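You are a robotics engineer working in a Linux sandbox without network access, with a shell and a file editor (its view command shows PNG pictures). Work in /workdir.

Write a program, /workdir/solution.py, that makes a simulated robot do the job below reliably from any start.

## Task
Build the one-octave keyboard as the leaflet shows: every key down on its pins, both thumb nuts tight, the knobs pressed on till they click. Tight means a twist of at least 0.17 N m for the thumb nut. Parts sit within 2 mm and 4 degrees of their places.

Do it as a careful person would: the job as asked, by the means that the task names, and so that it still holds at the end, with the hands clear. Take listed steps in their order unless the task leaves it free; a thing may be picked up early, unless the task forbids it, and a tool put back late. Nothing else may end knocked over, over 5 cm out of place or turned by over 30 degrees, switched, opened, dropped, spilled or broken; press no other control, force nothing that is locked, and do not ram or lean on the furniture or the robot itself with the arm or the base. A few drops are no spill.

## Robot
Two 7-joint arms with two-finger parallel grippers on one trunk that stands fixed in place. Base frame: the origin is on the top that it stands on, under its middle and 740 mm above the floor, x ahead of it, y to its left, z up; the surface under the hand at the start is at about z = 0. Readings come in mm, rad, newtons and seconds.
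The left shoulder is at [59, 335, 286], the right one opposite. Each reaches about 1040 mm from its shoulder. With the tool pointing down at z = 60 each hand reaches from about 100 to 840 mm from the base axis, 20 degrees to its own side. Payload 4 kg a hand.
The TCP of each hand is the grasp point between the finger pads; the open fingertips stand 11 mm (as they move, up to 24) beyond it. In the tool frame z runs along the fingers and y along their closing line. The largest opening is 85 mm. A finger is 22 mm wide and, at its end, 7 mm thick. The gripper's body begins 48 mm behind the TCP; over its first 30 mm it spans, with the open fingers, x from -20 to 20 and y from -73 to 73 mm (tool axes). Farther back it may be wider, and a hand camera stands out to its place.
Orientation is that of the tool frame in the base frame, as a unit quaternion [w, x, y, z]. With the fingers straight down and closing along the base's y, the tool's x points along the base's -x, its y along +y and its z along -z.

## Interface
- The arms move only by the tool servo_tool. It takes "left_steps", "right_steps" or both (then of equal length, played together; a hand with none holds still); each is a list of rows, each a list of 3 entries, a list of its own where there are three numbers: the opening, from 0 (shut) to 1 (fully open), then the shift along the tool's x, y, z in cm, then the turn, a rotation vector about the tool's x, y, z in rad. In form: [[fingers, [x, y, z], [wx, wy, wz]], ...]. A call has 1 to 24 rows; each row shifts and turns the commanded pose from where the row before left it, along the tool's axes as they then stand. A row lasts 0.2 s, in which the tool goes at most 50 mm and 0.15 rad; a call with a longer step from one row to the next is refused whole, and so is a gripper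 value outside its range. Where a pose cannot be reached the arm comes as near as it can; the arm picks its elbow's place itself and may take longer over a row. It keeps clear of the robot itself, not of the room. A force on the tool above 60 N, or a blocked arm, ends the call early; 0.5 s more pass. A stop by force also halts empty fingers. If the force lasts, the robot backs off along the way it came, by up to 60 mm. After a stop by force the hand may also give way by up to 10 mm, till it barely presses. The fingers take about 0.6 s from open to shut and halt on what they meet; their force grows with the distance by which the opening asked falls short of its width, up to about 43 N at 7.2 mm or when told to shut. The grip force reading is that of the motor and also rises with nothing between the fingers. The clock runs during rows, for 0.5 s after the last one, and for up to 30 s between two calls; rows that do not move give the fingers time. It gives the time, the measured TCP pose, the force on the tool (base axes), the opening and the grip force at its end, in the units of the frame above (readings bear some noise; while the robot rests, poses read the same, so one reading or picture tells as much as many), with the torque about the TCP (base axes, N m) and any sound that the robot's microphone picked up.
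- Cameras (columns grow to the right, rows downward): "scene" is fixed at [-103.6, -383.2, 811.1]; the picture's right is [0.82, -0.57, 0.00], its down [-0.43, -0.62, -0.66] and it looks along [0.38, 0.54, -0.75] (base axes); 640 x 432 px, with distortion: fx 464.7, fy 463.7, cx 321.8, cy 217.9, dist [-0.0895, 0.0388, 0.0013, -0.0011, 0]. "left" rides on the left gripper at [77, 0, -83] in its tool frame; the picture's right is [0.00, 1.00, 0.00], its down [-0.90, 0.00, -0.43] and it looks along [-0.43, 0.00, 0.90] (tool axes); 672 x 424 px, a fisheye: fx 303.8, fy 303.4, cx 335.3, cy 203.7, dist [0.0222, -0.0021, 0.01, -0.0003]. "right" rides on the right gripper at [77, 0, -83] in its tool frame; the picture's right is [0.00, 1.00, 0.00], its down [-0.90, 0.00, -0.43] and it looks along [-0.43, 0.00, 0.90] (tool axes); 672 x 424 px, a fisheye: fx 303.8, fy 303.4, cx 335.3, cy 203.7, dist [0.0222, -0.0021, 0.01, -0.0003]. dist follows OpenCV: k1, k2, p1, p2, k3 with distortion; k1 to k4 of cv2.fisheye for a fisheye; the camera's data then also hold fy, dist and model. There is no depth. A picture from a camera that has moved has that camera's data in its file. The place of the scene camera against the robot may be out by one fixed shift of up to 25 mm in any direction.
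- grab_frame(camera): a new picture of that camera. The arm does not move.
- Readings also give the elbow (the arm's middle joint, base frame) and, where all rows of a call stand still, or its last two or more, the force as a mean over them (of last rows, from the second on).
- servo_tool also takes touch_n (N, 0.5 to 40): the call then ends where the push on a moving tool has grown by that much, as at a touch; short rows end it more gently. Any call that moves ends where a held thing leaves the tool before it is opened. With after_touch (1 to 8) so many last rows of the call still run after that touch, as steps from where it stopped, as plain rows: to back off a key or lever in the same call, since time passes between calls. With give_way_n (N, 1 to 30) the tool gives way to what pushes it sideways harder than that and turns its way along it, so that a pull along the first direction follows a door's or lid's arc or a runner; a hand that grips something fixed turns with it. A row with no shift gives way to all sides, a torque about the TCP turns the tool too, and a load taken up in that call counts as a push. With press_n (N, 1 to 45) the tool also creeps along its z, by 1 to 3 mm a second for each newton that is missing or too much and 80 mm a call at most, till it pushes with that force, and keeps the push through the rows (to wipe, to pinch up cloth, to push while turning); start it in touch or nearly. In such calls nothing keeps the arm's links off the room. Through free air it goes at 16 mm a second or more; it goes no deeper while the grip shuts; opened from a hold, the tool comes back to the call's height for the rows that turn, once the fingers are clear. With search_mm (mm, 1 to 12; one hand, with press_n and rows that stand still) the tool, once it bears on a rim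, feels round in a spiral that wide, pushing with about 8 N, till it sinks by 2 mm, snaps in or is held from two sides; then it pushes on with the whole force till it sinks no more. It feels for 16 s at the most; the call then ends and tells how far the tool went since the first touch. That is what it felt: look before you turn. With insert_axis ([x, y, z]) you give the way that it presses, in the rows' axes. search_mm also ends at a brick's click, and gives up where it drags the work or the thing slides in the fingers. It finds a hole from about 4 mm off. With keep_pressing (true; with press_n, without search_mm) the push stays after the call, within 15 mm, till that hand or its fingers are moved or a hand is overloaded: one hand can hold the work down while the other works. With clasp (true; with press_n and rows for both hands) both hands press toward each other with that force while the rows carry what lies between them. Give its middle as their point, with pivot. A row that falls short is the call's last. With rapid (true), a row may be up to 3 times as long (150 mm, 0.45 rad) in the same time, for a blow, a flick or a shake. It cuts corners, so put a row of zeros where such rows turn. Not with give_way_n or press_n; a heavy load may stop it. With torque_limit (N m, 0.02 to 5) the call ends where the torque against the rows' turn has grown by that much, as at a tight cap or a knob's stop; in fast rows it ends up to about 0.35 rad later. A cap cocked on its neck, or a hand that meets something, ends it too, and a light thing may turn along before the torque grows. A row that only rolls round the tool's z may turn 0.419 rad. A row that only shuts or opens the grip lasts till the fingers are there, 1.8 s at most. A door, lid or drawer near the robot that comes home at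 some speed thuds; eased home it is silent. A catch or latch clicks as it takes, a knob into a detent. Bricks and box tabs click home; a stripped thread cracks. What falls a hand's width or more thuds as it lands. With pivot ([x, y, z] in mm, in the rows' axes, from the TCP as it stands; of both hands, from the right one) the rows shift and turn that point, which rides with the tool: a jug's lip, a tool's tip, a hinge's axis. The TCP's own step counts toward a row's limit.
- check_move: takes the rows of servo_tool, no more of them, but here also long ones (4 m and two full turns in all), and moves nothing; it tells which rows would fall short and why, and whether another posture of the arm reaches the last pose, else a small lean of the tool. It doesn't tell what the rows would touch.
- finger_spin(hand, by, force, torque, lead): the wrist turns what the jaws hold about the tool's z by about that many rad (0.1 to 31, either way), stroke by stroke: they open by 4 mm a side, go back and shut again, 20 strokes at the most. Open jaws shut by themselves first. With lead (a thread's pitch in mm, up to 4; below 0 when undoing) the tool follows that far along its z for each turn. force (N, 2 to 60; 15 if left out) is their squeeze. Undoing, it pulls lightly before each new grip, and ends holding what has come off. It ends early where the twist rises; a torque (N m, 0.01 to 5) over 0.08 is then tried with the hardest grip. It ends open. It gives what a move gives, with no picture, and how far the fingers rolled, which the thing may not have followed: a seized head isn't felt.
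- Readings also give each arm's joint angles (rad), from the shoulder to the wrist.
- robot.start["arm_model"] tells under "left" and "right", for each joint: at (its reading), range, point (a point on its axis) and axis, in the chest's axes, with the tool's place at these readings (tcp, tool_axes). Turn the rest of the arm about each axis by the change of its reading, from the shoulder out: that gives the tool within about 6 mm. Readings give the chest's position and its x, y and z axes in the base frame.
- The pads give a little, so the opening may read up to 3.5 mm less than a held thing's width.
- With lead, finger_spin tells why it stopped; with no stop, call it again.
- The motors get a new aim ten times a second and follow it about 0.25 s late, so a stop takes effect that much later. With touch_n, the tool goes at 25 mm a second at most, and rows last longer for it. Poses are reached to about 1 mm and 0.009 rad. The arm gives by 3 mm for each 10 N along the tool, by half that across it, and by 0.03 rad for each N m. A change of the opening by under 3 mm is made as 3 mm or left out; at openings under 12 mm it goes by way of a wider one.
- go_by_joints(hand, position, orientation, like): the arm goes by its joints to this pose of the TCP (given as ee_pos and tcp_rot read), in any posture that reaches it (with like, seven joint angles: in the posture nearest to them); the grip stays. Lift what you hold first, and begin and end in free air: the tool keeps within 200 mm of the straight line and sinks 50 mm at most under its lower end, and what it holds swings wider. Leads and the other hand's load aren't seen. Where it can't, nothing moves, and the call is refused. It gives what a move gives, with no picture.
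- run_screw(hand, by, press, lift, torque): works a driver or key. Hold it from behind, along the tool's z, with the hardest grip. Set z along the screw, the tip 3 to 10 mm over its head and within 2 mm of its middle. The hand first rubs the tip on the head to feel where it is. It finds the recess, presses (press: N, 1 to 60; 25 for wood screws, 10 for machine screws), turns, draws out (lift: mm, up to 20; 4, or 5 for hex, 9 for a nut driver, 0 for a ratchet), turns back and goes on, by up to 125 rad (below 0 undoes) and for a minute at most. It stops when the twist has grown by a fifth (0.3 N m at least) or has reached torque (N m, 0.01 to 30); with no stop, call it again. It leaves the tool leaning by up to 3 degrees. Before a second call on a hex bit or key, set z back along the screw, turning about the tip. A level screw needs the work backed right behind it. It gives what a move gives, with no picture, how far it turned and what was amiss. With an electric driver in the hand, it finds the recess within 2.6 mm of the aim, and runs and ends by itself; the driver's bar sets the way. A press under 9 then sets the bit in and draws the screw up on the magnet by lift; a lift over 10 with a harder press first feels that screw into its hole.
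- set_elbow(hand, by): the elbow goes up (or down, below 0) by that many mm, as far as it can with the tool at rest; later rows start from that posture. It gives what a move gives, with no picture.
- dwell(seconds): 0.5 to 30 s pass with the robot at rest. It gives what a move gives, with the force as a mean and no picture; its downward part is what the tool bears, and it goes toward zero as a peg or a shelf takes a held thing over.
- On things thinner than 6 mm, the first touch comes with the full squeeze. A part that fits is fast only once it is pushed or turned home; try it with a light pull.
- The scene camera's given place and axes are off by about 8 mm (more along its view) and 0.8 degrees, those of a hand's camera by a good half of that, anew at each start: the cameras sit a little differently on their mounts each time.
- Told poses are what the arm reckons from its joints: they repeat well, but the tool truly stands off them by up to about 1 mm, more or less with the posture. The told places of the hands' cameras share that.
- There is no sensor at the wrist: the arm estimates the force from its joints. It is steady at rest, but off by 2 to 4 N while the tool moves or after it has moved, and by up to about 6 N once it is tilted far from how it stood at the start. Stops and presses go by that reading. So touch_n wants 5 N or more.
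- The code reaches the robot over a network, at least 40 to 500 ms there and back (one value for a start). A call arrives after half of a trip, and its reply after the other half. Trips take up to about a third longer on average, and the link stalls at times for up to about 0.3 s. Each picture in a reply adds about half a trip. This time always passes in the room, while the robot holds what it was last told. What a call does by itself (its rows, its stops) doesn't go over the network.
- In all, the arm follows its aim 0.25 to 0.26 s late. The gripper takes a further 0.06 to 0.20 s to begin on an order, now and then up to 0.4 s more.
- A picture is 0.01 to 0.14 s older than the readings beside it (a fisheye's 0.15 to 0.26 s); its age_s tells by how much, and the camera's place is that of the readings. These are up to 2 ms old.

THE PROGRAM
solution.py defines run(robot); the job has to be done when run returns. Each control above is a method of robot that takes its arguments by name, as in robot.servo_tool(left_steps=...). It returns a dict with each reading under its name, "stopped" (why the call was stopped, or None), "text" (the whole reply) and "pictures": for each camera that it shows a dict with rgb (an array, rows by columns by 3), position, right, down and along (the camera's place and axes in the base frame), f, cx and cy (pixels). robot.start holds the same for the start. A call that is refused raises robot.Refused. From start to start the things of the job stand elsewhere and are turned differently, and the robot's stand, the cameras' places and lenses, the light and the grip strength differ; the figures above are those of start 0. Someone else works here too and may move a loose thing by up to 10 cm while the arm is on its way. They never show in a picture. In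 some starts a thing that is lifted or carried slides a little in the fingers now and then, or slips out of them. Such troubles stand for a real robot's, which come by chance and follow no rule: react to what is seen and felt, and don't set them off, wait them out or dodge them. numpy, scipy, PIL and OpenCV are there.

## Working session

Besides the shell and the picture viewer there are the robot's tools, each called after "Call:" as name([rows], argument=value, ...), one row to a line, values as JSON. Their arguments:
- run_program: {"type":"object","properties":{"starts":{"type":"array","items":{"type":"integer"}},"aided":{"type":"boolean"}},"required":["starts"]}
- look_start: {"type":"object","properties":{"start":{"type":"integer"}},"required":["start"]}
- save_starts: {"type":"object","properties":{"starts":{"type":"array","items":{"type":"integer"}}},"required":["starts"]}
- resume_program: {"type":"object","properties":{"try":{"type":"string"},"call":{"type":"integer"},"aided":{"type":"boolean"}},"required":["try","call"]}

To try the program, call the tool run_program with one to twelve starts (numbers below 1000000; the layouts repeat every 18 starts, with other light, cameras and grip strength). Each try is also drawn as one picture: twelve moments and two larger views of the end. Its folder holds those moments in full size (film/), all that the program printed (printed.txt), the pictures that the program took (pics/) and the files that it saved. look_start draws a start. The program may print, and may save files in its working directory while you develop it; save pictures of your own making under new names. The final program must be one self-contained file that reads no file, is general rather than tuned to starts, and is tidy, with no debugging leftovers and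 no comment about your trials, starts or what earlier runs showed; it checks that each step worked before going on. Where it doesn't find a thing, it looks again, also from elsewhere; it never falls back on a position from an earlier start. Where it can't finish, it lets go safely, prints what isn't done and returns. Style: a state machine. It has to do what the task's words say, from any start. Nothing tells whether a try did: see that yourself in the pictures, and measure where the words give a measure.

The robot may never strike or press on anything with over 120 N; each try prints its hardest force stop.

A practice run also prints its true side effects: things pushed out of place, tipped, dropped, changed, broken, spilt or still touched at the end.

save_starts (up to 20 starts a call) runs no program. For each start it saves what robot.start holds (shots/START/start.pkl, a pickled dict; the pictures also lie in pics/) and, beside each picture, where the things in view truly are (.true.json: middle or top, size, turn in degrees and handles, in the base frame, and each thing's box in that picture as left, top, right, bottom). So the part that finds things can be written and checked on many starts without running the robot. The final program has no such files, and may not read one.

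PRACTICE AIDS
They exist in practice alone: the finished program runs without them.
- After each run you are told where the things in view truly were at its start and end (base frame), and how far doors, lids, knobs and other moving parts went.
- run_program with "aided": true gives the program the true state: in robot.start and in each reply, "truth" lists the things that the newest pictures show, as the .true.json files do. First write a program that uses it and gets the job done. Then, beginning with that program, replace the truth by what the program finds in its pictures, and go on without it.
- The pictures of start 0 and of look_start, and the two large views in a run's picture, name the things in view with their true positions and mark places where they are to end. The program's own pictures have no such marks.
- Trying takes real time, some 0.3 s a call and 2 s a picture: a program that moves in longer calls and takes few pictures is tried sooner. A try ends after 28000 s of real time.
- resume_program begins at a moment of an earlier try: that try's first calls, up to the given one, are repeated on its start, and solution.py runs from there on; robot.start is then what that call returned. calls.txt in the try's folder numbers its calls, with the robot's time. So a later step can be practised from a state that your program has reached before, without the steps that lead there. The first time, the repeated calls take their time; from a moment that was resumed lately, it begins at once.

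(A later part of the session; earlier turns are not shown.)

```bash
cd /workdir && cat src/f_find.py
```

```text
# ---------------------------------------------------------------- finding things on the table

CELL, MAP_LOW, MAP_HIGH = 2.0, vec(-60, -840), vec(780, 840)
GROUND = np.stack(np.meshgrid(*map(np.arange, MAP_LOW, MAP_HIGH, (CELL, CELL)), 0), -1)[:, :, 0]
TABLE_TINT = (0.08, -0.36)


def on_map(cells, points):
    """What a map of the table holds under the points."""
    index = np.clip((points[..., :2] - MAP_LOW) / CELL, 0, vec(*GROUND.shape[1::-1]) - 1).astype(int)
    return cells[index[..., 1], index[..., 0]]


def height_map(known):
    """How high the known shapes stand on each cell."""
    heights = np.zeros(GROUND.shape[:2], np.float32)
    boxes = [pose(list(product(*block.T))) for shape, pose in known for block in shape.blocks]
    for corners in sorted(boxes, key=lambda corners: corners[:, 2].max()):
        outline = cv2.convexHull(np.round((corners[:, :2] - MAP_LOW) / CELL).astype(np.int32))
        cv2.fillConvexPoly(heights, outline, float(corners[:, 2].max()))
    return heights


def ramp(value, start, end):
    return np.clip((value - start) / (end - start), 0, 1)


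def disc(width):
    cells = 2 * round(width / CELL / 2) + 1
    return cv2.getStructuringElement(cv2.MORPH_ELLIPSE, (cells, cells))


def rectangle(x0, y0, x1, y1):
    return np.array([(x0, y0), (x1, y0), (x1, y1), (x0, y1)], float)


def circle(radius):
    angles = np.arange(24) * math.pi / 12
    return radius * np.c_[np.cos(angles), np.sin(angles)]


# How much a spot looks like a colour, from how much redder, bluer and brighter it is than the table.
COLOURS = {
    "white": lambda r, b, l: ramp(l, 0.12, 0.4) * ramp(np.hypot(r, b), 0.5, 0.3),
    "black": lambda r, b, l: ramp(l, -0.25, -1.2) * ramp(np.hypot(r, b), 0.4, 0.2),
    "green": lambda r, b, l: ramp(r, -0.08, -0.22) * ramp(b, 0.3, 0.1),
    "red": lambda r, b, l: ramp(r, 0.3, 0.6) * ramp(b, -0.5, -0.3),
    "yellow": lambda r, b, l: ramp(b, -0.3, -0.7) * ramp(r, 0.65, 0.45),
    "orange": lambda r, b, l: ramp(r, 0.15, 0.45) * ramp(b, 0.0, -0.3),
}


def even_patches(tones, usable, width):
    """Numbers the patches of even tone that are at least so wide; 0 is no patch."""
    rough = cv2.morphologyEx(cv2.GaussianBlur(tones, (0, 0), 1), cv2.MORPH_GRADIENT, disc(6)).max(2)
    even = cv2.morphologyEx((usable & (rough < 0.12)).astype(np.uint8), cv2.MORPH_OPEN, disc(width))
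    return cv2.connectedComponents(even)[1]


def touching(patches, spots):
    return np.isin(patches, patches[spots]) & (patches > 0)


def spread(tones, where):
    """Fills a map smoothly from the given cells."""
    sums = np.dstack([tones * where[..., None], where]).astype(np.float32)
    small = cv2.resize(sums, None, fx=0.25, fy=0.25, interpolation=cv2.INTER_AREA)
    sums = sum(cv2.GaussianBlur(small, (0, 0), width) / width ** 2 for width in (1.5, 5, 15, 45)) + 1e-12
    return cv2.resize(sums[..., :3] / sums[..., 3:], tones.shape[1::-1])


class TopView:
    """Pictures laid over each other as if seen from straight above."""

    def __init__(self, views):
        self.views = views
        self.layers = {}
        tones, seen = self.fused(0)
        self.patches = even_patches(tones, seen & (norm(tones[..., :2] - TABLE_TINT) < 0.25), 16)
        wide = cv2.erode((self.patches > 0).astype(np.uint8), disc(48), borderValue=0) > 0
        self.table = spread(tones, touching(self.patches, wide))

    def fused(self, z):
        """The tones of whatever lies at this height, and where the pictures show any."""
        if z not in self.layers:
            points, total, weights = GROUND + z * Z, 0, 1e-9
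            for view in self.views:
                tones = view.sample(view.project(points), view.tones)
                weight = (tones[..., 3:] * unit(points - view.camera.p)[..., 2:] ** 6).astype(np.float32)
                total, weights = total + weight * tones[..., :3], weights + weight
            self.layers[z] = total / weights, weights[..., 0] > 0.03
        return self.layers[z]

    def colour(self, name, z):
        tones, seen = self.fused(z)
        return (COLOURS[name](*cv2.split(tones - self.table)) * seen).astype(np.float32)

    def search(self, pattern, turns, least):
        """Poses of the spots that look like the pattern, best first.

        A pattern lists a colour, a height, the outlines that have it and the width of a rim that has not.
        """
        maps = [self.colour(name, z) for name, z, _, _ in pattern]
        half = int(max(norm(outline).max() + rim for _, _, outlines, rim in pattern for outline in outlines) / CELL) + 2
        best, best_yaw = np.zeros((2, *maps[0].shape), np.float32)
        for yaw in np.arange(turns) * 2 * math.pi / turns:
            score = 0
            for layer, (_, _, outlines, rim) in zip(maps, pattern):
                fine = np.zeros((4 * (2 * half + 1),) * 2, np.uint8)
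                for outline in outlines:
                    corners = 4 * (outline @ rot((0, 0, yaw))[:2, :2].T / CELL + half) + 1.5
                    cv2.fillPoly(fine, [np.round(corners * 16).astype(np.int32)], 255, shift=4)
                inside = cv2.resize(fine, None, fx=0.25, fy=0.25, interpolation=cv2.INTER_AREA) / np.float32(255)
                around = cv2.dilate(inside, disc(2 * rim)) - inside
                score += cv2.filter2D(layer, -1, inside / inside.sum() - around / around.sum(),
                                      borderType=cv2.BORDER_CONSTANT) / len(pattern)
            best_yaw[score > best] = yaw
            best = np.maximum(best, score)
        peaks = (best == cv2.dilate(best, disc(20))) & (best > least)
        order = np.argsort(-best[peaks])
        return [Pose.flat(*place, yaw) for place, yaw in zip(GROUND[peaks][order], best_yaw[peaks][order])]

    def clutter(self, known):
        """How high unknown things may stand on each cell: up to where a picture shows bare table behind."""
        parts = (height_map(known) > 0).astype(np.uint8)
        distance = CELL * cv2.distanceTransform(1 - parts, cv2.DIST_L2, 5)
        table = touching(self.patches, (distance > 12) & (distance < 30)) & (distance > 12)
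        expected, masks = spread(self.fused(0)[0], table), []
        for view in self.views:
            tones = view.sample(view.project(GROUND), view.tones)
            off = tones[..., :3] - expected
            alike = (tones[..., 3] > 0.99) & (norm(off[..., :2]) < 0.13) & (off[..., 2] > -0.5) & (off[..., 2] < 0.25)
            patches = even_patches(tones[..., :3], alike, 6)
            bare = touching(patches, (table | (distance < 20)) & (abs(off[..., 2]) < 0.15))
            masks.append(cv2.dilate(bare.astype(np.uint8), disc(6)))
        heights, hidden = np.zeros(parts.shape, np.float32), distance > 14
        for z in range(0, 300, 10):
            for view, mask in zip(self.views, masks):
                scale = 1 - z / view.camera.p[2]
                if scale > 0.2:
                    shift = (1 - scale) * (view.camera.p[:2] - MAP_LOW) / CELL
                    hidden &= cv2.warpAffine(mask, np.c_[np.eye(2) * scale, shift], parts.shape[::-1]) == 0
            heights[hidden] = z + 10
        return cv2.morphologyEx(heights, cv2.MORPH_OPEN, disc(16))


@dataclass(eq=False)
class Thing:
    """A loose part and where it lies."""
    kind: Kind
    pose: Pose
    merit: float = 1.0
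    shunned: list = field(default_factory=list)     # grips that met something

    def resembles(self, other):
        change = self.pose.twist_to(other.pose)
        return self.kind is other.kind and norm(change[:3]) < 5 and norm(change[3:]) < 0.15

    @property
    def turns(self):
        """How far it is from upright."""
        return self.kind.turns[np.argmax([rest[2] @ self.pose.R[2] for rest in RESTS])]

    @property
    def level(self):
        """Which of its directions is upward when it rests on a flat."""
        up = self.pose.R[2]
        if self.kind.round and abs(up[2]) < 0.7:
            return unit(up * (1, 1, 0))
        return max((rest[2] for rest in RESTS), key=lambda way: way @ up)

    @property
    def propped(self):
        """Whether it leans or lies on something else."""
        height = self.pose.p[2] - self.kind.drop(self.pose.R) - STAND_HEIGHT * (self.kind is PANEL_KIND)
        return self.level @ self.pose.R[2] < math.cos(0.1) or height > 6

    def turned(self, turn):
        """The same, turned about its middle."""
        return replace(self, pose=self.pose @ Pose(self.kind.middle, turn) @ Pose(-self.kind.middle))


HALF_TURN = Pose.flat(0, 0, 0, math.pi)
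LEAST_MERIT = 0.25
STAND_HEIGHT = 17.0
# the kinds that one pattern finds, the pattern, its least score and the height that they lie at
FAMILIES = [([PANEL_KIND], [("green", 23, [rectangle(-111, -29, 111, 29)], 12)], 0.5, STAND_HEIGHT),
            (WHITE_KINDS, [("white", 16, [rectangle(-8, -64, 8, 64)], 10)], 0.35, 0),
            ([NUT_KIND], [("yellow", 16, [circle(11.8)], 8)], 0.45, 0),
            ([KNOB_KIND], [("white", 16, [circle(6.5)], 6), ("orange", 16, [circle(11)], 8)], 0.22, 0),
            ([BLACK_KIND], [("black", 23, [rectangle(-7, -39, 7, 39)], 16)], 0.25, 0)]


def case_pattern(placed):
    """The case from above, with the steps that are done."""
    keys = [step.seat.p[0] for step in placed if step.kind in WHITE_KINDS]
    bare = max(keys) + PITCH / 2 if keys else -94
    covered = any(step.kind is PANEL_KIND for step in placed)
    pattern = [("green", 47, [rectangle(-111, 26, 111, 84)], 12) if covered else
               ("black", 40, [rectangle(-94, 49, 94, 83)], 12)]
    if keys:
        pattern.append(("white", 33, [rectangle(-94, -82, bare, -37)], 12))
    if bare < 60:
        for colour, stripes in (("red", ((-70, -50), (-30, -14), (26, 46))), ("green", ((-83, -70), (-50, -30), (-14, 26)))):
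            pattern.append((colour, 16, [rectangle(bare, front, 94, rear) for front, rear in stripes], 12))
    return pattern


def best_views(views, point, count=5):
    seeing = [view for view in views if view.inside(view.project(point), 20) and not view.behind_hand(point[None])[0]]
    return sorted(seeing, key=lambda view: norm(view.camera.p - point))[:count]


def covers(shape, pose, points, margin=0.0):
    """Which points lie over the shape or within a margin of it."""
    local = pose.inv()(points)[..., None, :2]
    return ((local > shape.blocks[:, 0, :2] - margin) & (local < shape.blocks[:, 1, :2] + margin)).all(-1).any(-1)


def identify(views, kinds, guess, others):
    """Each of the kinds, each way round, fitted upright near the guess; best first."""
    doubt = vec(4, 4, 0, 0, 0, 0 if kinds[0].round else 10 / max(kinds[0].size))
    options = []
    for kind in kinds:
        for start in (guess,) if kind.round else (guess, guess @ HALF_TURN):
            start = scan_shape(views, kind.shape, start, doubt, others, 800 // len(kinds))
            fit = fit_shape(views, kind.shape, start, (2, 2, 0.7, 0.002, 0.002, 0.04), (4, 3, 2), others)
            options.append(Thing(kind, fit.pose, merit(views, kind.shape, fit.pose, others)))
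    return sorted(options, key=lambda thing: -thing.merit)


def refit(views, thing, others, free=False):
    """The thing as the pictures show it, if it has not moved far. Unless it is free to tilt, it stays on its flat."""
    shape, up = thing.kind.shape, abs(thing.level)
    doubt = vec(1.5, 1.5, 1.5, 0.03, 0.03, 0.03) if free or thing.propped else np.r_[2 - 1.3 * up, 0.003 + 0.03 * up]
    start = scan_shape(views, shape, thing.pose, doubt * (1, 1, 1, 0.4, 0.4, 0.4), others, 200)
    pose = fit_shape(views, shape, start, doubt, (4, 3, 2), others).pose
    return replace(thing, pose=pose, merit=merit(views, shape, pose, others))


def right_side_up(views, thing):
    """A white key turned over looks like its mirror image, but for the hole under its head."""
    def hole_shows(z, outward):
        spot, contrasts = vec(0, HEAD_HOLE, z), []
        for view in best_views(views, thing.pose(spot)):
            if outward * unit(thing.pose.inv()(view.camera.p) - spot)[2] > 0.3:
                inner, outer = (view.sample(view.project(thing.pose(spot + np.c_[ring, np.zeros(len(ring))])), view.tones)
                                for ring in (np.vstack([circle(0.7), circle(2)]), circle(6)))
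                contrasts.append(outer[:, 2].min() - inner[:, 2].min() - 0.25)
        return max(contrasts, default=0)
    if thing.kind in WHITE_KINDS and hole_shows(thing.kind.size[2], 1) > hole_shows(0, -1):
        return replace(thing.turned(RESTS[5]), kind={C_KEY: E_KEY, E_KEY: C_KEY}.get(thing.kind, thing.kind))
    return thing


def on_seat(views, kind, seat, others):
    """Whether the pictures show the part there."""
    tilt = 0.001 if kind.round else 0.008
    pose = fit_shape(views, kind.shape, seat, (0.6, 0.6, 1, tilt, tilt, 0.005), (3, 2, 2), others).pose
    note("checked", seat.twist_to(pose), merit(views, kind.shape, pose, others))
    return merit(views, kind.shape, pose, others) > 0.8 * LEAST_MERIT


def find_things(top, wanted, fixed):
    """The loose parts of the wanted kinds; fixed lists the shapes and poses of what else is known."""
    things = []
    for kinds, pattern, least, z in FAMILIES:
        count = sum(kind in kinds for kind in wanted)
        known, found = fixed + [(thing.kind.shape, thing.pose) for thing in things], []
        hits = top.search(pattern, 1 if kinds[0].round else 90, least) if count else []
        hits = [hit.raised(z) for hit in hits if not any(covers(shape, pose, hit.p, 5) for shape, pose in known)]
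        for guess in hits[:2 * count + 8]:
            views = best_views(top.views, guess.p)
            if len(views) > 1 and sum(thing.merit > 0.45 for thing in found) < count:
                found.append(right_side_up(views, identify(views, kinds, guess, known)[0]))
                found.sort(key=lambda thing: -thing.merit)
                found = [thing for i, thing in enumerate(found) if thing.merit > LEAST_MERIT
                         and not any(covers(other.kind.shape, other.pose, thing.pose.p, 5) for other in found[:i])]
        things += found[:count]
    return things


class Clues:
    """Where a picture shows a colour, and edges of each direction that the known shapes do not explain."""

    def __init__(self, view, colour, table, known):
        self.view = view
        tones, self.clear = view.tones[..., :3], view.tones[..., 3]
        self.colour = cv2.GaussianBlur(COLOURS[colour](*cv2.split(tones - table)).astype(np.float32), (0, 0), 1.5)
        smooth = cv2.GaussianBlur(np.sqrt(view.image + 8), (0, 0), 0.8)
        across, down = (cv2.Sobel(smooth, -1, *order) / 8 for order in ((1, 0), (0, 1)))
        self.edges = np.zeros((8, *self.clear.shape), np.uint8)
        for k, angle in enumerate(np.arange(8) * math.pi / 8):
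            c, s = math.cos(angle), math.sin(angle)
            step = norm(c * down - s * across) - 1.5 * norm(c * across + s * down)
            self.edges[k] = 255 * ramp(step, 0.1, 0.5) * self.clear
        for shape, pose in known:
            match = match_edges(view, shape, pose, 2, [other for other in known if other[1] is not pose])
            for (x, y), normal in zip(match.found.round().astype(int), match.normals):
                for k in round(math.atan2(-normal[0], normal[1]) * 8 / math.pi) + np.arange(-1, 2):
                    cv2.circle(self.edges[k % 8], (int(x), int(y)), 3, 0, -1)
        self.reach = self.edges

    def widen(self, by):
        ring = cv2.getStructuringElement(cv2.MORPH_ELLIPSE, (2 * by + 1,) * 2)
        self.reach = np.array([cv2.GaussianBlur(cv2.dilate(layer, ring), (0, 0), 0.7 * by) for layer in self.edges])

    def at(self, points):
        height, width = self.clear.shape
        pixels = self.view.project(points)
        column, row = np.moveaxis(np.clip(pixels + 0.5, 0, (width - 1, height - 1)).astype(int), -1, 0)
        return pixels, (row, column)

    def coloured(self, points):
        spots = self.at(points)[1]
        return self.colour[spots] * self.clear[spots], self.clear[spots]

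    def outlined(self, rows, places, turns):
        """For many poses at once, how many of the edge points lie on edges and how many are in view."""
        sight = unit(np.einsum("nij,ni->nj", turns, self.view.camera.p - places))
        facing_a, facing_b = sight @ rows[:, 6:9].T, sight @ rows[:, 9:12].T
        shows = (facing_a * facing_b < 0) + 0.5 * (rows[:, 13] > 0) * (facing_a > 0.12) * (facing_b > 0.12)
        pixels, spots = self.at(rows[:, 0:3] @ turns.transpose(0, 2, 1) + places[:, None])
        way = self.at((rows[:, 0:3] + rows[:, 3:6]) @ turns.transpose(0, 2, 1) + places[:, None])[0] - pixels
        direction = np.round(np.arctan2(way[..., 1], way[..., 0]) * 8 / math.pi).astype(int) % 8
        weight = shows * self.clear[spots]
        return (weight * self.reach[(direction, *spots)]).sum(1) / 255, weight.sum(1)


def find_fallen(top, kind, near, radius, known):
    """A part that may lie any way up and on top of others: many random poses, of which the best breed on."""
    random, views = np.random.default_rng(0), top.views
    clues = [Clues(view, kind.colour, on_map(top.table, near.p), known) for view in views]
    taken = cv2.erode(height_map(known), disc(4))
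    rows = kind.shape.edges[kind.shape.edges[:, 15] == 0] - np.r_[kind.middle, np.zeros(13)]
    core = np.linspace(-0.42, 0.42, 9)[:, None] * np.diag(kind.size)[np.argmax(kind.size)]

    def share(parts, doubt):
        shown, count = sum(map(np.array, parts))
        return shown / (count + doubt)

    def colour(points):
        free = ramp(points[..., 2] - on_map(taken, points), -4, 0)
        return share((clue.coloured(points + 0.3 * min(kind.size) * Z) for clue in clues), 0.5) * free - 0.5 * (1 - free)

    def score(some, places, turns):
        return (0.5 * colour(core @ turns.transpose(0, 2, 1) + places[:, None]).mean(1)
                + share((clue.outlined(some, places, turns) for clue in clues), 20))

    def jolts(count, size):
        return Rotation.from_rotvec(random.normal(size=(count, 3)) * size).as_matrix()
    spots = random.uniform((-radius, -radius, 3), (radius, radius, 70), (120000, 3)) + near.p * (1, 1, 0)
    weight = np.maximum(colour(spots), 0) ** 3 * np.exp(-1.5 * (norm((spots - near.p)[:, :2]) / radius) ** 2) + 1e-9
    count, odds = 16000, vec(10, 10, 1, 1, 18, 10) * (vec(*kind.turns) < NEVER)
    places = spots[random.choice(len(spots), count, p=weight / weight.sum())]
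    turns = (jolts(count, random.choice((0.02, 0.2), (count, 1))) @ jolts(count, (0, 0, 9))
             @ np.array(RESTS)[random.choice(6, count, p=odds / odds.sum())])
    places[:500], turns[:500] = near(kind.middle) + random.normal(size=(500, 3)) * 4, jolts(500, 0.05) @ near.R
    for widening, shift in ((4, 6), (4, 5), (3, 4), (3, 4), (2, 3), (2, 2), (2, 2), (1, 1.5), (1, 1), (1, 0)):
        for clue in clues:
            clue.widen(widening)
        places[:, 2] = np.maximum(places[:, 2], kind.drop(turns) + turns[:, 2] @ kind.middle - 3 * kind.round)
        some = rows[random.permutation(len(rows))[:90]]
        order = np.argsort(-np.concatenate([score(some, places[i:i + 1000], turns[i:i + 1000])
                                            for i in range(0, len(places), 1000)]))
        groups = np.c_[places[order, :2] // 16, turns[order, 2] // 1.01, turns[order, 0, 1] > 0].astype(int)
        best = order[np.sort(np.unique(groups, axis=0, return_index=True)[1])[:100 if shift else 6]]
        parents = np.repeat(best, 25 if shift else 1)
        size = shift * random.uniform(size=(len(parents), 1)) * (np.arange(len(parents))[:, None] % 25 > 0)
        places = places[parents] + random.normal(size=(len(parents), 3)) * size
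        turns = turns[parents] @ jolts(len(parents), size / np.maximum(max(kind.size) / 2 - vec(*kind.size) / 2, 15))

    def fitted(thing):
        thing = refit(views, refit(views, thing, known, True), known, True)
        if not thing.propped:
            thing = refit(views, thing.turned(rot(np.cross(thing.level, thing.pose.R[2]))), known)
        thing.merit *= ramp(colour(thing.pose(core + kind.middle)).mean(), -0.1, 0.2) * (thing.turns < NEVER)
        return thing
    found = [fitted(Thing(kind, Pose(place - turn @ kind.middle, turn))) for place, turn in zip(places, turns)]
    leader = max(found, key=lambda thing: thing.merit)
    found += [fitted(leader.turned(rest @ flip.R)) for rest, flip in product(RESTS, (Pose(), HALF_TURN))
              if kind.round or abs(rest[1, 1]) > 0.9]
    return right_side_up(views, max(found, key=lambda thing: thing.merit))


def fit_held(view, kind, guess, tool):
    """Where a part is in the fingers. It can slide and turn between the pads, but not across them."""
    closing = abs(guess.R.T @ tool.R[:, 1])

    def doubt(slide, turn):
        return np.r_[0.3 + slide * (1 - closing) * (1, 1, 0.6), 0.003 + turn * closing]
    start = scan_shape([view], kind.shape, guess, doubt(3, 0.04) * (1, 1, 1, 1, 1, 0))
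    wide = fit_shape([view], kind.shape, guess, doubt(5, 0.08), (4, 3, 2, 2), start=start)
    narrow = fit_shape([view], kind.shape, guess, doubt(0.8, 0.002 if kind.round else 0.012), (5, 3, 2, 2))
    return wide if wide.support > narrow.support + 0.06 else narrow
```

```bash
cd /workdir && cat src/g_plan.py
```

```text
# ---------------------------------------------------------------- planning

PITCHES = (0, 0.25, -0.25, 0.5, -0.5, 0.75, -0.75)
ROLLS = (0.2, -0.2, 0.36, -0.36)
STEEPEST = 1.1
LOOK_HEIGHT, HOVER_HEIGHT = 55.0, 5.0
MIDDLE_OF_TABLE = vec(300, 0, 0)


def lattice(low, high, spacing):
    axes = [np.linspace(a, b, 1 + math.ceil((b - a) / spacing)) for a, b in zip(low, high)]
    return np.stack(np.meshgrid(*axes), -1).reshape(-1, 3)


@lru_cache
def hand_points(gap):
    """Points (tool frame) that fill the gripper, its camera and the wrist."""
    spacings = (7, 9, 18, 24) * 2
    parts = [lattice(low + 1, high - 1, spacing) for (low, high), spacing in zip(hand_blocks(gap), spacings)]
    wrist = lattice((-45, -45, -WRIST_LENGTH), (45, 45, -130), 30)
    return np.vstack(parts + [lattice((40, -25, -125), (102, 25, -72), 25), wrist[norm(wrist[:, :2]) < 50]])


def pinch(x, y, low, yaw, pitch, gap):
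    """The tool pose that has the fingertips around this spot and no lower than low."""
    tool = hand_pose(0, 0, 0, yaw, pitch)
    corner = tool((11 * np.sign(pitch), 0, tip_reach(gap)))
    spot = tool((8 * np.sign(pitch), 0, tip_reach(gap)))
    return tool.shifted((x - spot[0], y - spot[1], low - corner[2]))


def depth_in(shape, pose, points):
    """How deep each point lies in the shape; negative outside."""
    local = pose.inv()(points)[:, None]
    return np.minimum(local - shape.blocks[:, 0], shape.blocks[:, 1] - local).min(2).max(1)


class Room:
    """What stands on the table: a map of heights for unknown things, and the shapes of the known."""

    def __init__(self, heights=None):
        self.heights = height_map([]) if heights is None else heights
        self.widened = cv2.dilate(self.heights, disc(24))

    def crowding(self, points, known):
        """Grows with every point that lies in something, and a little with every one that comes near."""
        cost = sum(weight * (ramp(heights - points[:, 2], -2, 15) * (heights > 0)).sum()
                   for heights, weight in ((on_map(self.heights, points), 0.15), (on_map(self.widened, points), 0.03)))
        for shape, pose in known:
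            half = np.ptp(shape.blocks, axis=(0, 1)) / 2
            middle = pose(shape.blocks.min(axis=(0, 1)) + half)
            near = (abs(points - middle) < abs(pose.R) @ half + 5).all(1)
            if near.any():
                depth = depth_in(shape, pose, points[near])
                cost += 0.5 * (depth > 0).sum() + 0.05 * ramp(depth, -4, 0).sum()
        return cost

    def free_spots(self, known, near, count=8):
        """Places on the table with much room around them, toward the middle between the arms."""
        room = CELL * cv2.distanceTransform((self.heights + height_map(known) == 0).astype(np.uint8), cv2.DIST_L2, 5)
        worth = np.minimum(room, 110) - 0.05 * norm(GROUND - near) - 0.15 * norm(GROUND - MIDDLE_OF_TABLE)
        spots = []
        for _ in range(count):
            spots.append(GROUND.reshape(-1, 3)[worth.argmax()])
            worth[norm(GROUND - spots[-1]) < 80] = -math.inf
        return spots


def plan_route(arm, room, known, goal, goal_swing, body, height):
    """The least crowded way up, across and down for a body of points in the tool's frame."""
    start, swings = arm.tool, (arm.winding(), goal_swing)

    def attempt(level, leave, arrive):
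        lifted = [arm.within_reach(pose.raised(level - pose.p[2])) if pose.p[2] < level - 3 else pose
                  for pose in (start, goal)]
        aside = [pose if shift is None else arm.within_reach(pose.shifted(shift))
                 for pose, shift in zip(lifted, (leave, arrive))]
        across = arm.path([lifted[0], *aside, lifted[1]], *swings, 1)
        crowding = room.crowding(np.vstack([pose(body) for pose in across]) - (0, 0, 12), known)
        path = (arm.path([start, lifted[0]], swings[0], swings[0], 0) + across
                + arm.path([lifted[1], goal], swings[1], swings[1], 0))
        return crowding + 0.03 * len(path) + 0.004 * (level - height), crowding, (level, leave, arrive), path
    shifts = [reach * vec(math.cos(a), math.sin(a), 0) for reach in (70, 150) for a in (2.2, math.pi, -2.2)]
    best = attempt(height, None, None)
    for which, choices in ((0, height + vec(20, 40, 70, 110)), (1, shifts), (2, shifts), (0, height + vec(0, 20, 40, 70))):
        if best[1] > 0.05:
            tries = [attempt(*best[2][:which], choice, *best[2][which + 1:]) for choice in choices]
            best = min([best] + tries, key=lambda option: option[0])
    return best[3]


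def strain(arm, tool):
    """How near a pose comes to the arm's limits; infinite beyond them."""
    span, swing = arm.span(tool), arm.swing(tool)
    if not (NEAREST < span < FARTHEST and -0.05 < swing < 5.85) or arm.polar(tool.p)[0] < 115:
        return math.inf
    return (ramp(span, NEAREST + 25, NEAREST) + ramp(span, FARTHEST - 30, FARTHEST)
            + 1.5 * ramp(abs(swing - 2.9), 2.5, 2.95) + 5 * ramp(arm.bend(tool), 0.2, -0.1))


def pointing_down(tool, gap):
    """Whether the hand is not too far tilted, and clear of the table."""
    return (tool.R[2, 2] < -math.cos(STEEPEST) and abs(tool.R[2, 1]) < 0.5
            and tool(hand_points(gap))[:, 2].min() > 1.2)


@dataclass(eq=False)
class Grasp:
    """One way to take a thing to its seat, or to another place on the table."""
    arm: Arm
    thing: Thing
    grip: Pose          # the tool in the thing's frame while it is held
    take: Pose          # the same before the fingers have closed and set the thing straight
    lying: Pose         # how the thing can be set down from this grip
    width: float
    opening: float
    cost: float
    seat: Pose = None       # in the case's frame
    release: float = 0.0    # how high over the seat the fingers have to let go
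    rest: Pose = None       # on the table


def grips_from_above(kind):
    """Grips of an upright part, each with its width, its cost and the way that it sets the part down."""
    yaws = np.arange(12) * math.pi / 6 if kind.round else vec(0, math.pi) + (1 - kind.across) * math.pi / 2
    for (rank, (x, y, low, width)), yaw, pitch in product(enumerate(kind.holds), yaws, PITCHES):
        cost = 0.3 * rank + (30 if kind is PANEL_KIND else 4) * abs(pitch)
        yield pinch(x, y, low, yaw, pitch, width), width, cost, Pose()


def grips_to_turn(thing):
    """The same for a part that lies wrong. The fingers go as deep as the table lets them before and after the turn."""
    kind, up = thing.kind, thing.pose.R[2]
    spins = math.atan2(up[1], up[0]) + np.arange(12) * math.pi / 6 if kind.round else (0,)
    rests = [(rest, turns) for rest, turns in zip(RESTS, kind.turns) if turns < thing.turns + 0.6 * thing.propped]
    for (rank, (axis, spot, width)), (rest, turns), spin in product(enumerate(kind.pinches), rests, spins):
        frame = rot((0, 0, spin))
        rest = rest @ frame.T
        if abs(frame[:, axis] @ rest[2]) > 0.1 or abs(frame[:, axis] @ up) > (0.25 if kind.round else 0.5):
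            continue
        lying = Pose(Z * kind.drop(rest @ frame) - rest @ kind.middle * (1, 1, 0), rest)
        for way, pitch in product((-1, 1), np.arange(-4, 5) * math.pi / 12):
            closing = way * frame[:, axis]
            along = -rot(pitch * closing) @ rest[2]
            side, tip = np.cross(closing, along), spot + 7 * along
            for pose in (thing.pose, lying):
                upward = unit(pose.R[2] - closing * (closing @ pose.R[2]))
                tip = tip + upward * max(0, 2.2 + 11 * abs(side @ upward) + (width / 2 + 8) * abs(closing @ pose.R[2])
                                         - pose(tip)[2])
            grip = Pose(tip - tip_reach(width) * along, np.c_[side, closing, along])
            depth, slant = (tip - spot) @ along, 1 + max(along @ up, along @ rest[2])
            if depth > -4 and depth_in(kind.shape, Pose(), grip(hand_points(width + 1))).max() < 0:
                yield grip, width, 0.05 * rank + 0.2 * (7 - depth) + 3 * slant + 4 * turns, lying


def grasps(arm, thing, room, known):
    """The ways in which the arm can take the thing. Beside something tall, the hand leans away from it."""
    kind, upright = thing.kind, thing.turns == 0
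    known = known if upright else known + [(kind.shape, thing.pose)]

    def grasp(grip, width, cost, lying, roll):
        if upright:
            grip = grip.raised(np.clip(1.5 - (thing.pose @ grip)(hand_points(width))[:, 2].min(), 0, 3))
        tip = Pose(grip((0, 0, tip_reach(width) - 3)))
        take = tip @ Pose(R=rot(roll * unit(np.cross(Z, grip.R[:, 1])))) @ tip.inv() @ grip
        tool = thing.pose @ take
        cost += 5 * abs(roll) + strain(arm, tool)
        cost += 8 * sum(norm(take.twist_to(other) * (1, 1, 1, 40, 40, 40)) < 6 for other in thing.shunned)
        if cost < math.inf and pointing_down(tool, width):
            gaps = [(min(width + spare + round(10 * abs(roll)), FULL_OPENING), toll) for spare, toll in ((14, 0), (8, 0.4))]
            crowding, opening = min((room.crowding(tool(hand_points(gap)), known) + toll, gap) for gap, toll in gaps)
            return Grasp(arm, thing, grip, take, lying, width, opening, cost + crowding * (1 + len(thing.shunned)))
    grips = list(grips_from_above(kind) if upright else grips_to_turn(thing))
    ways = [way for grip in grips if (way := grasp(*grip, 0))]
    if upright and kind.across == 0 and min((way.cost for way in ways), default=9) > 1.5:
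        ways += [way for grip in grips for roll in ROLLS if (way := grasp(*grip, roll))]
    return ways


def seatings(grasp, seat, built, case, room, known):
    """The grasp with each way to set its thing on the seat (case frame)."""
    arm, kind = grasp.arm, grasp.thing.kind
    if grasp.thing.turns or (kind is NUT_KIND and norm(lean(grasp.grip)) > 0.01):
        return
    for turn in np.arange(8) * math.pi / 4 if kind.round else (0,):
        turned = seat @ Pose.flat(0, 0, 0, turn)
        tool = case @ turned @ grasp.grip
        cost = strain(arm, tool) + 0.1 * abs(arm.swing(tool) - arm.swing(grasp.thing.pose @ grasp.grip))
        if cost < math.inf:
            points = tool(hand_points(grasp.width + 4))
            low = points[points[:, 2] < 75]
            clear = [lift for lift in np.arange(0, kind.caught - 1, 1.0)
                     if max(depth_in(shape, case, low + (0, 0, lift)).max() for shape in (built, PINS)) < 0.3]
            if clear:
                cost += 0.05 * clear[0] + room.crowding(points + (0, 0, clear[0]), known)
                yield replace(grasp, seat=turned, release=clear[0], cost=grasp.cost + cost)


def stagings(grasp, spots, room, known):
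    """The grasp with each way to set its thing down on a free spot."""
    arm, thing = grasp.arm, grasp.thing
    body = cargo_points(thing.kind, grasp.grip.inv(), grasp.opening)
    if pointing_down(grasp.lying @ grasp.grip, grasp.width):
        for spot, yaw in product(spots, np.arange(8) * math.pi / 4):
            goal = Pose.flat(*spot, yaw) @ grasp.lying
            tool = goal @ grasp.grip
            cost = strain(arm, tool) + 0.1 * abs(arm.swing(tool) - arm.swing(thing.pose @ grasp.grip))
            if cost < math.inf:
                cost += 0.002 * norm(goal.p - thing.pose.p) + room.crowding(tool(body), known)
                yield replace(grasp, rest=goal, cost=grasp.cost + cost)


def awkwardness(arms, case):
    """How hard it is for the arms to reach all the seats of a case that stands so."""
    def toil(step):
        grips = [(case @ step.seat @ grip, cost) for grip, _, cost, _ in grips_from_above(step.kind)
                 if step.kind is not NUT_KIND or cost == 0]
        return min(min(cost + strain(arm, tool) for arm in arms for tool, cost in grips), 100)
    return sum(map(toil, STEPS))


def cargo_points(kind, held, gap):
    """The hand with what it holds."""
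    return np.vstack([hand_points(gap)] + [held(lattice(low, high, 12)) for low, high in kind.shape.blocks])
```

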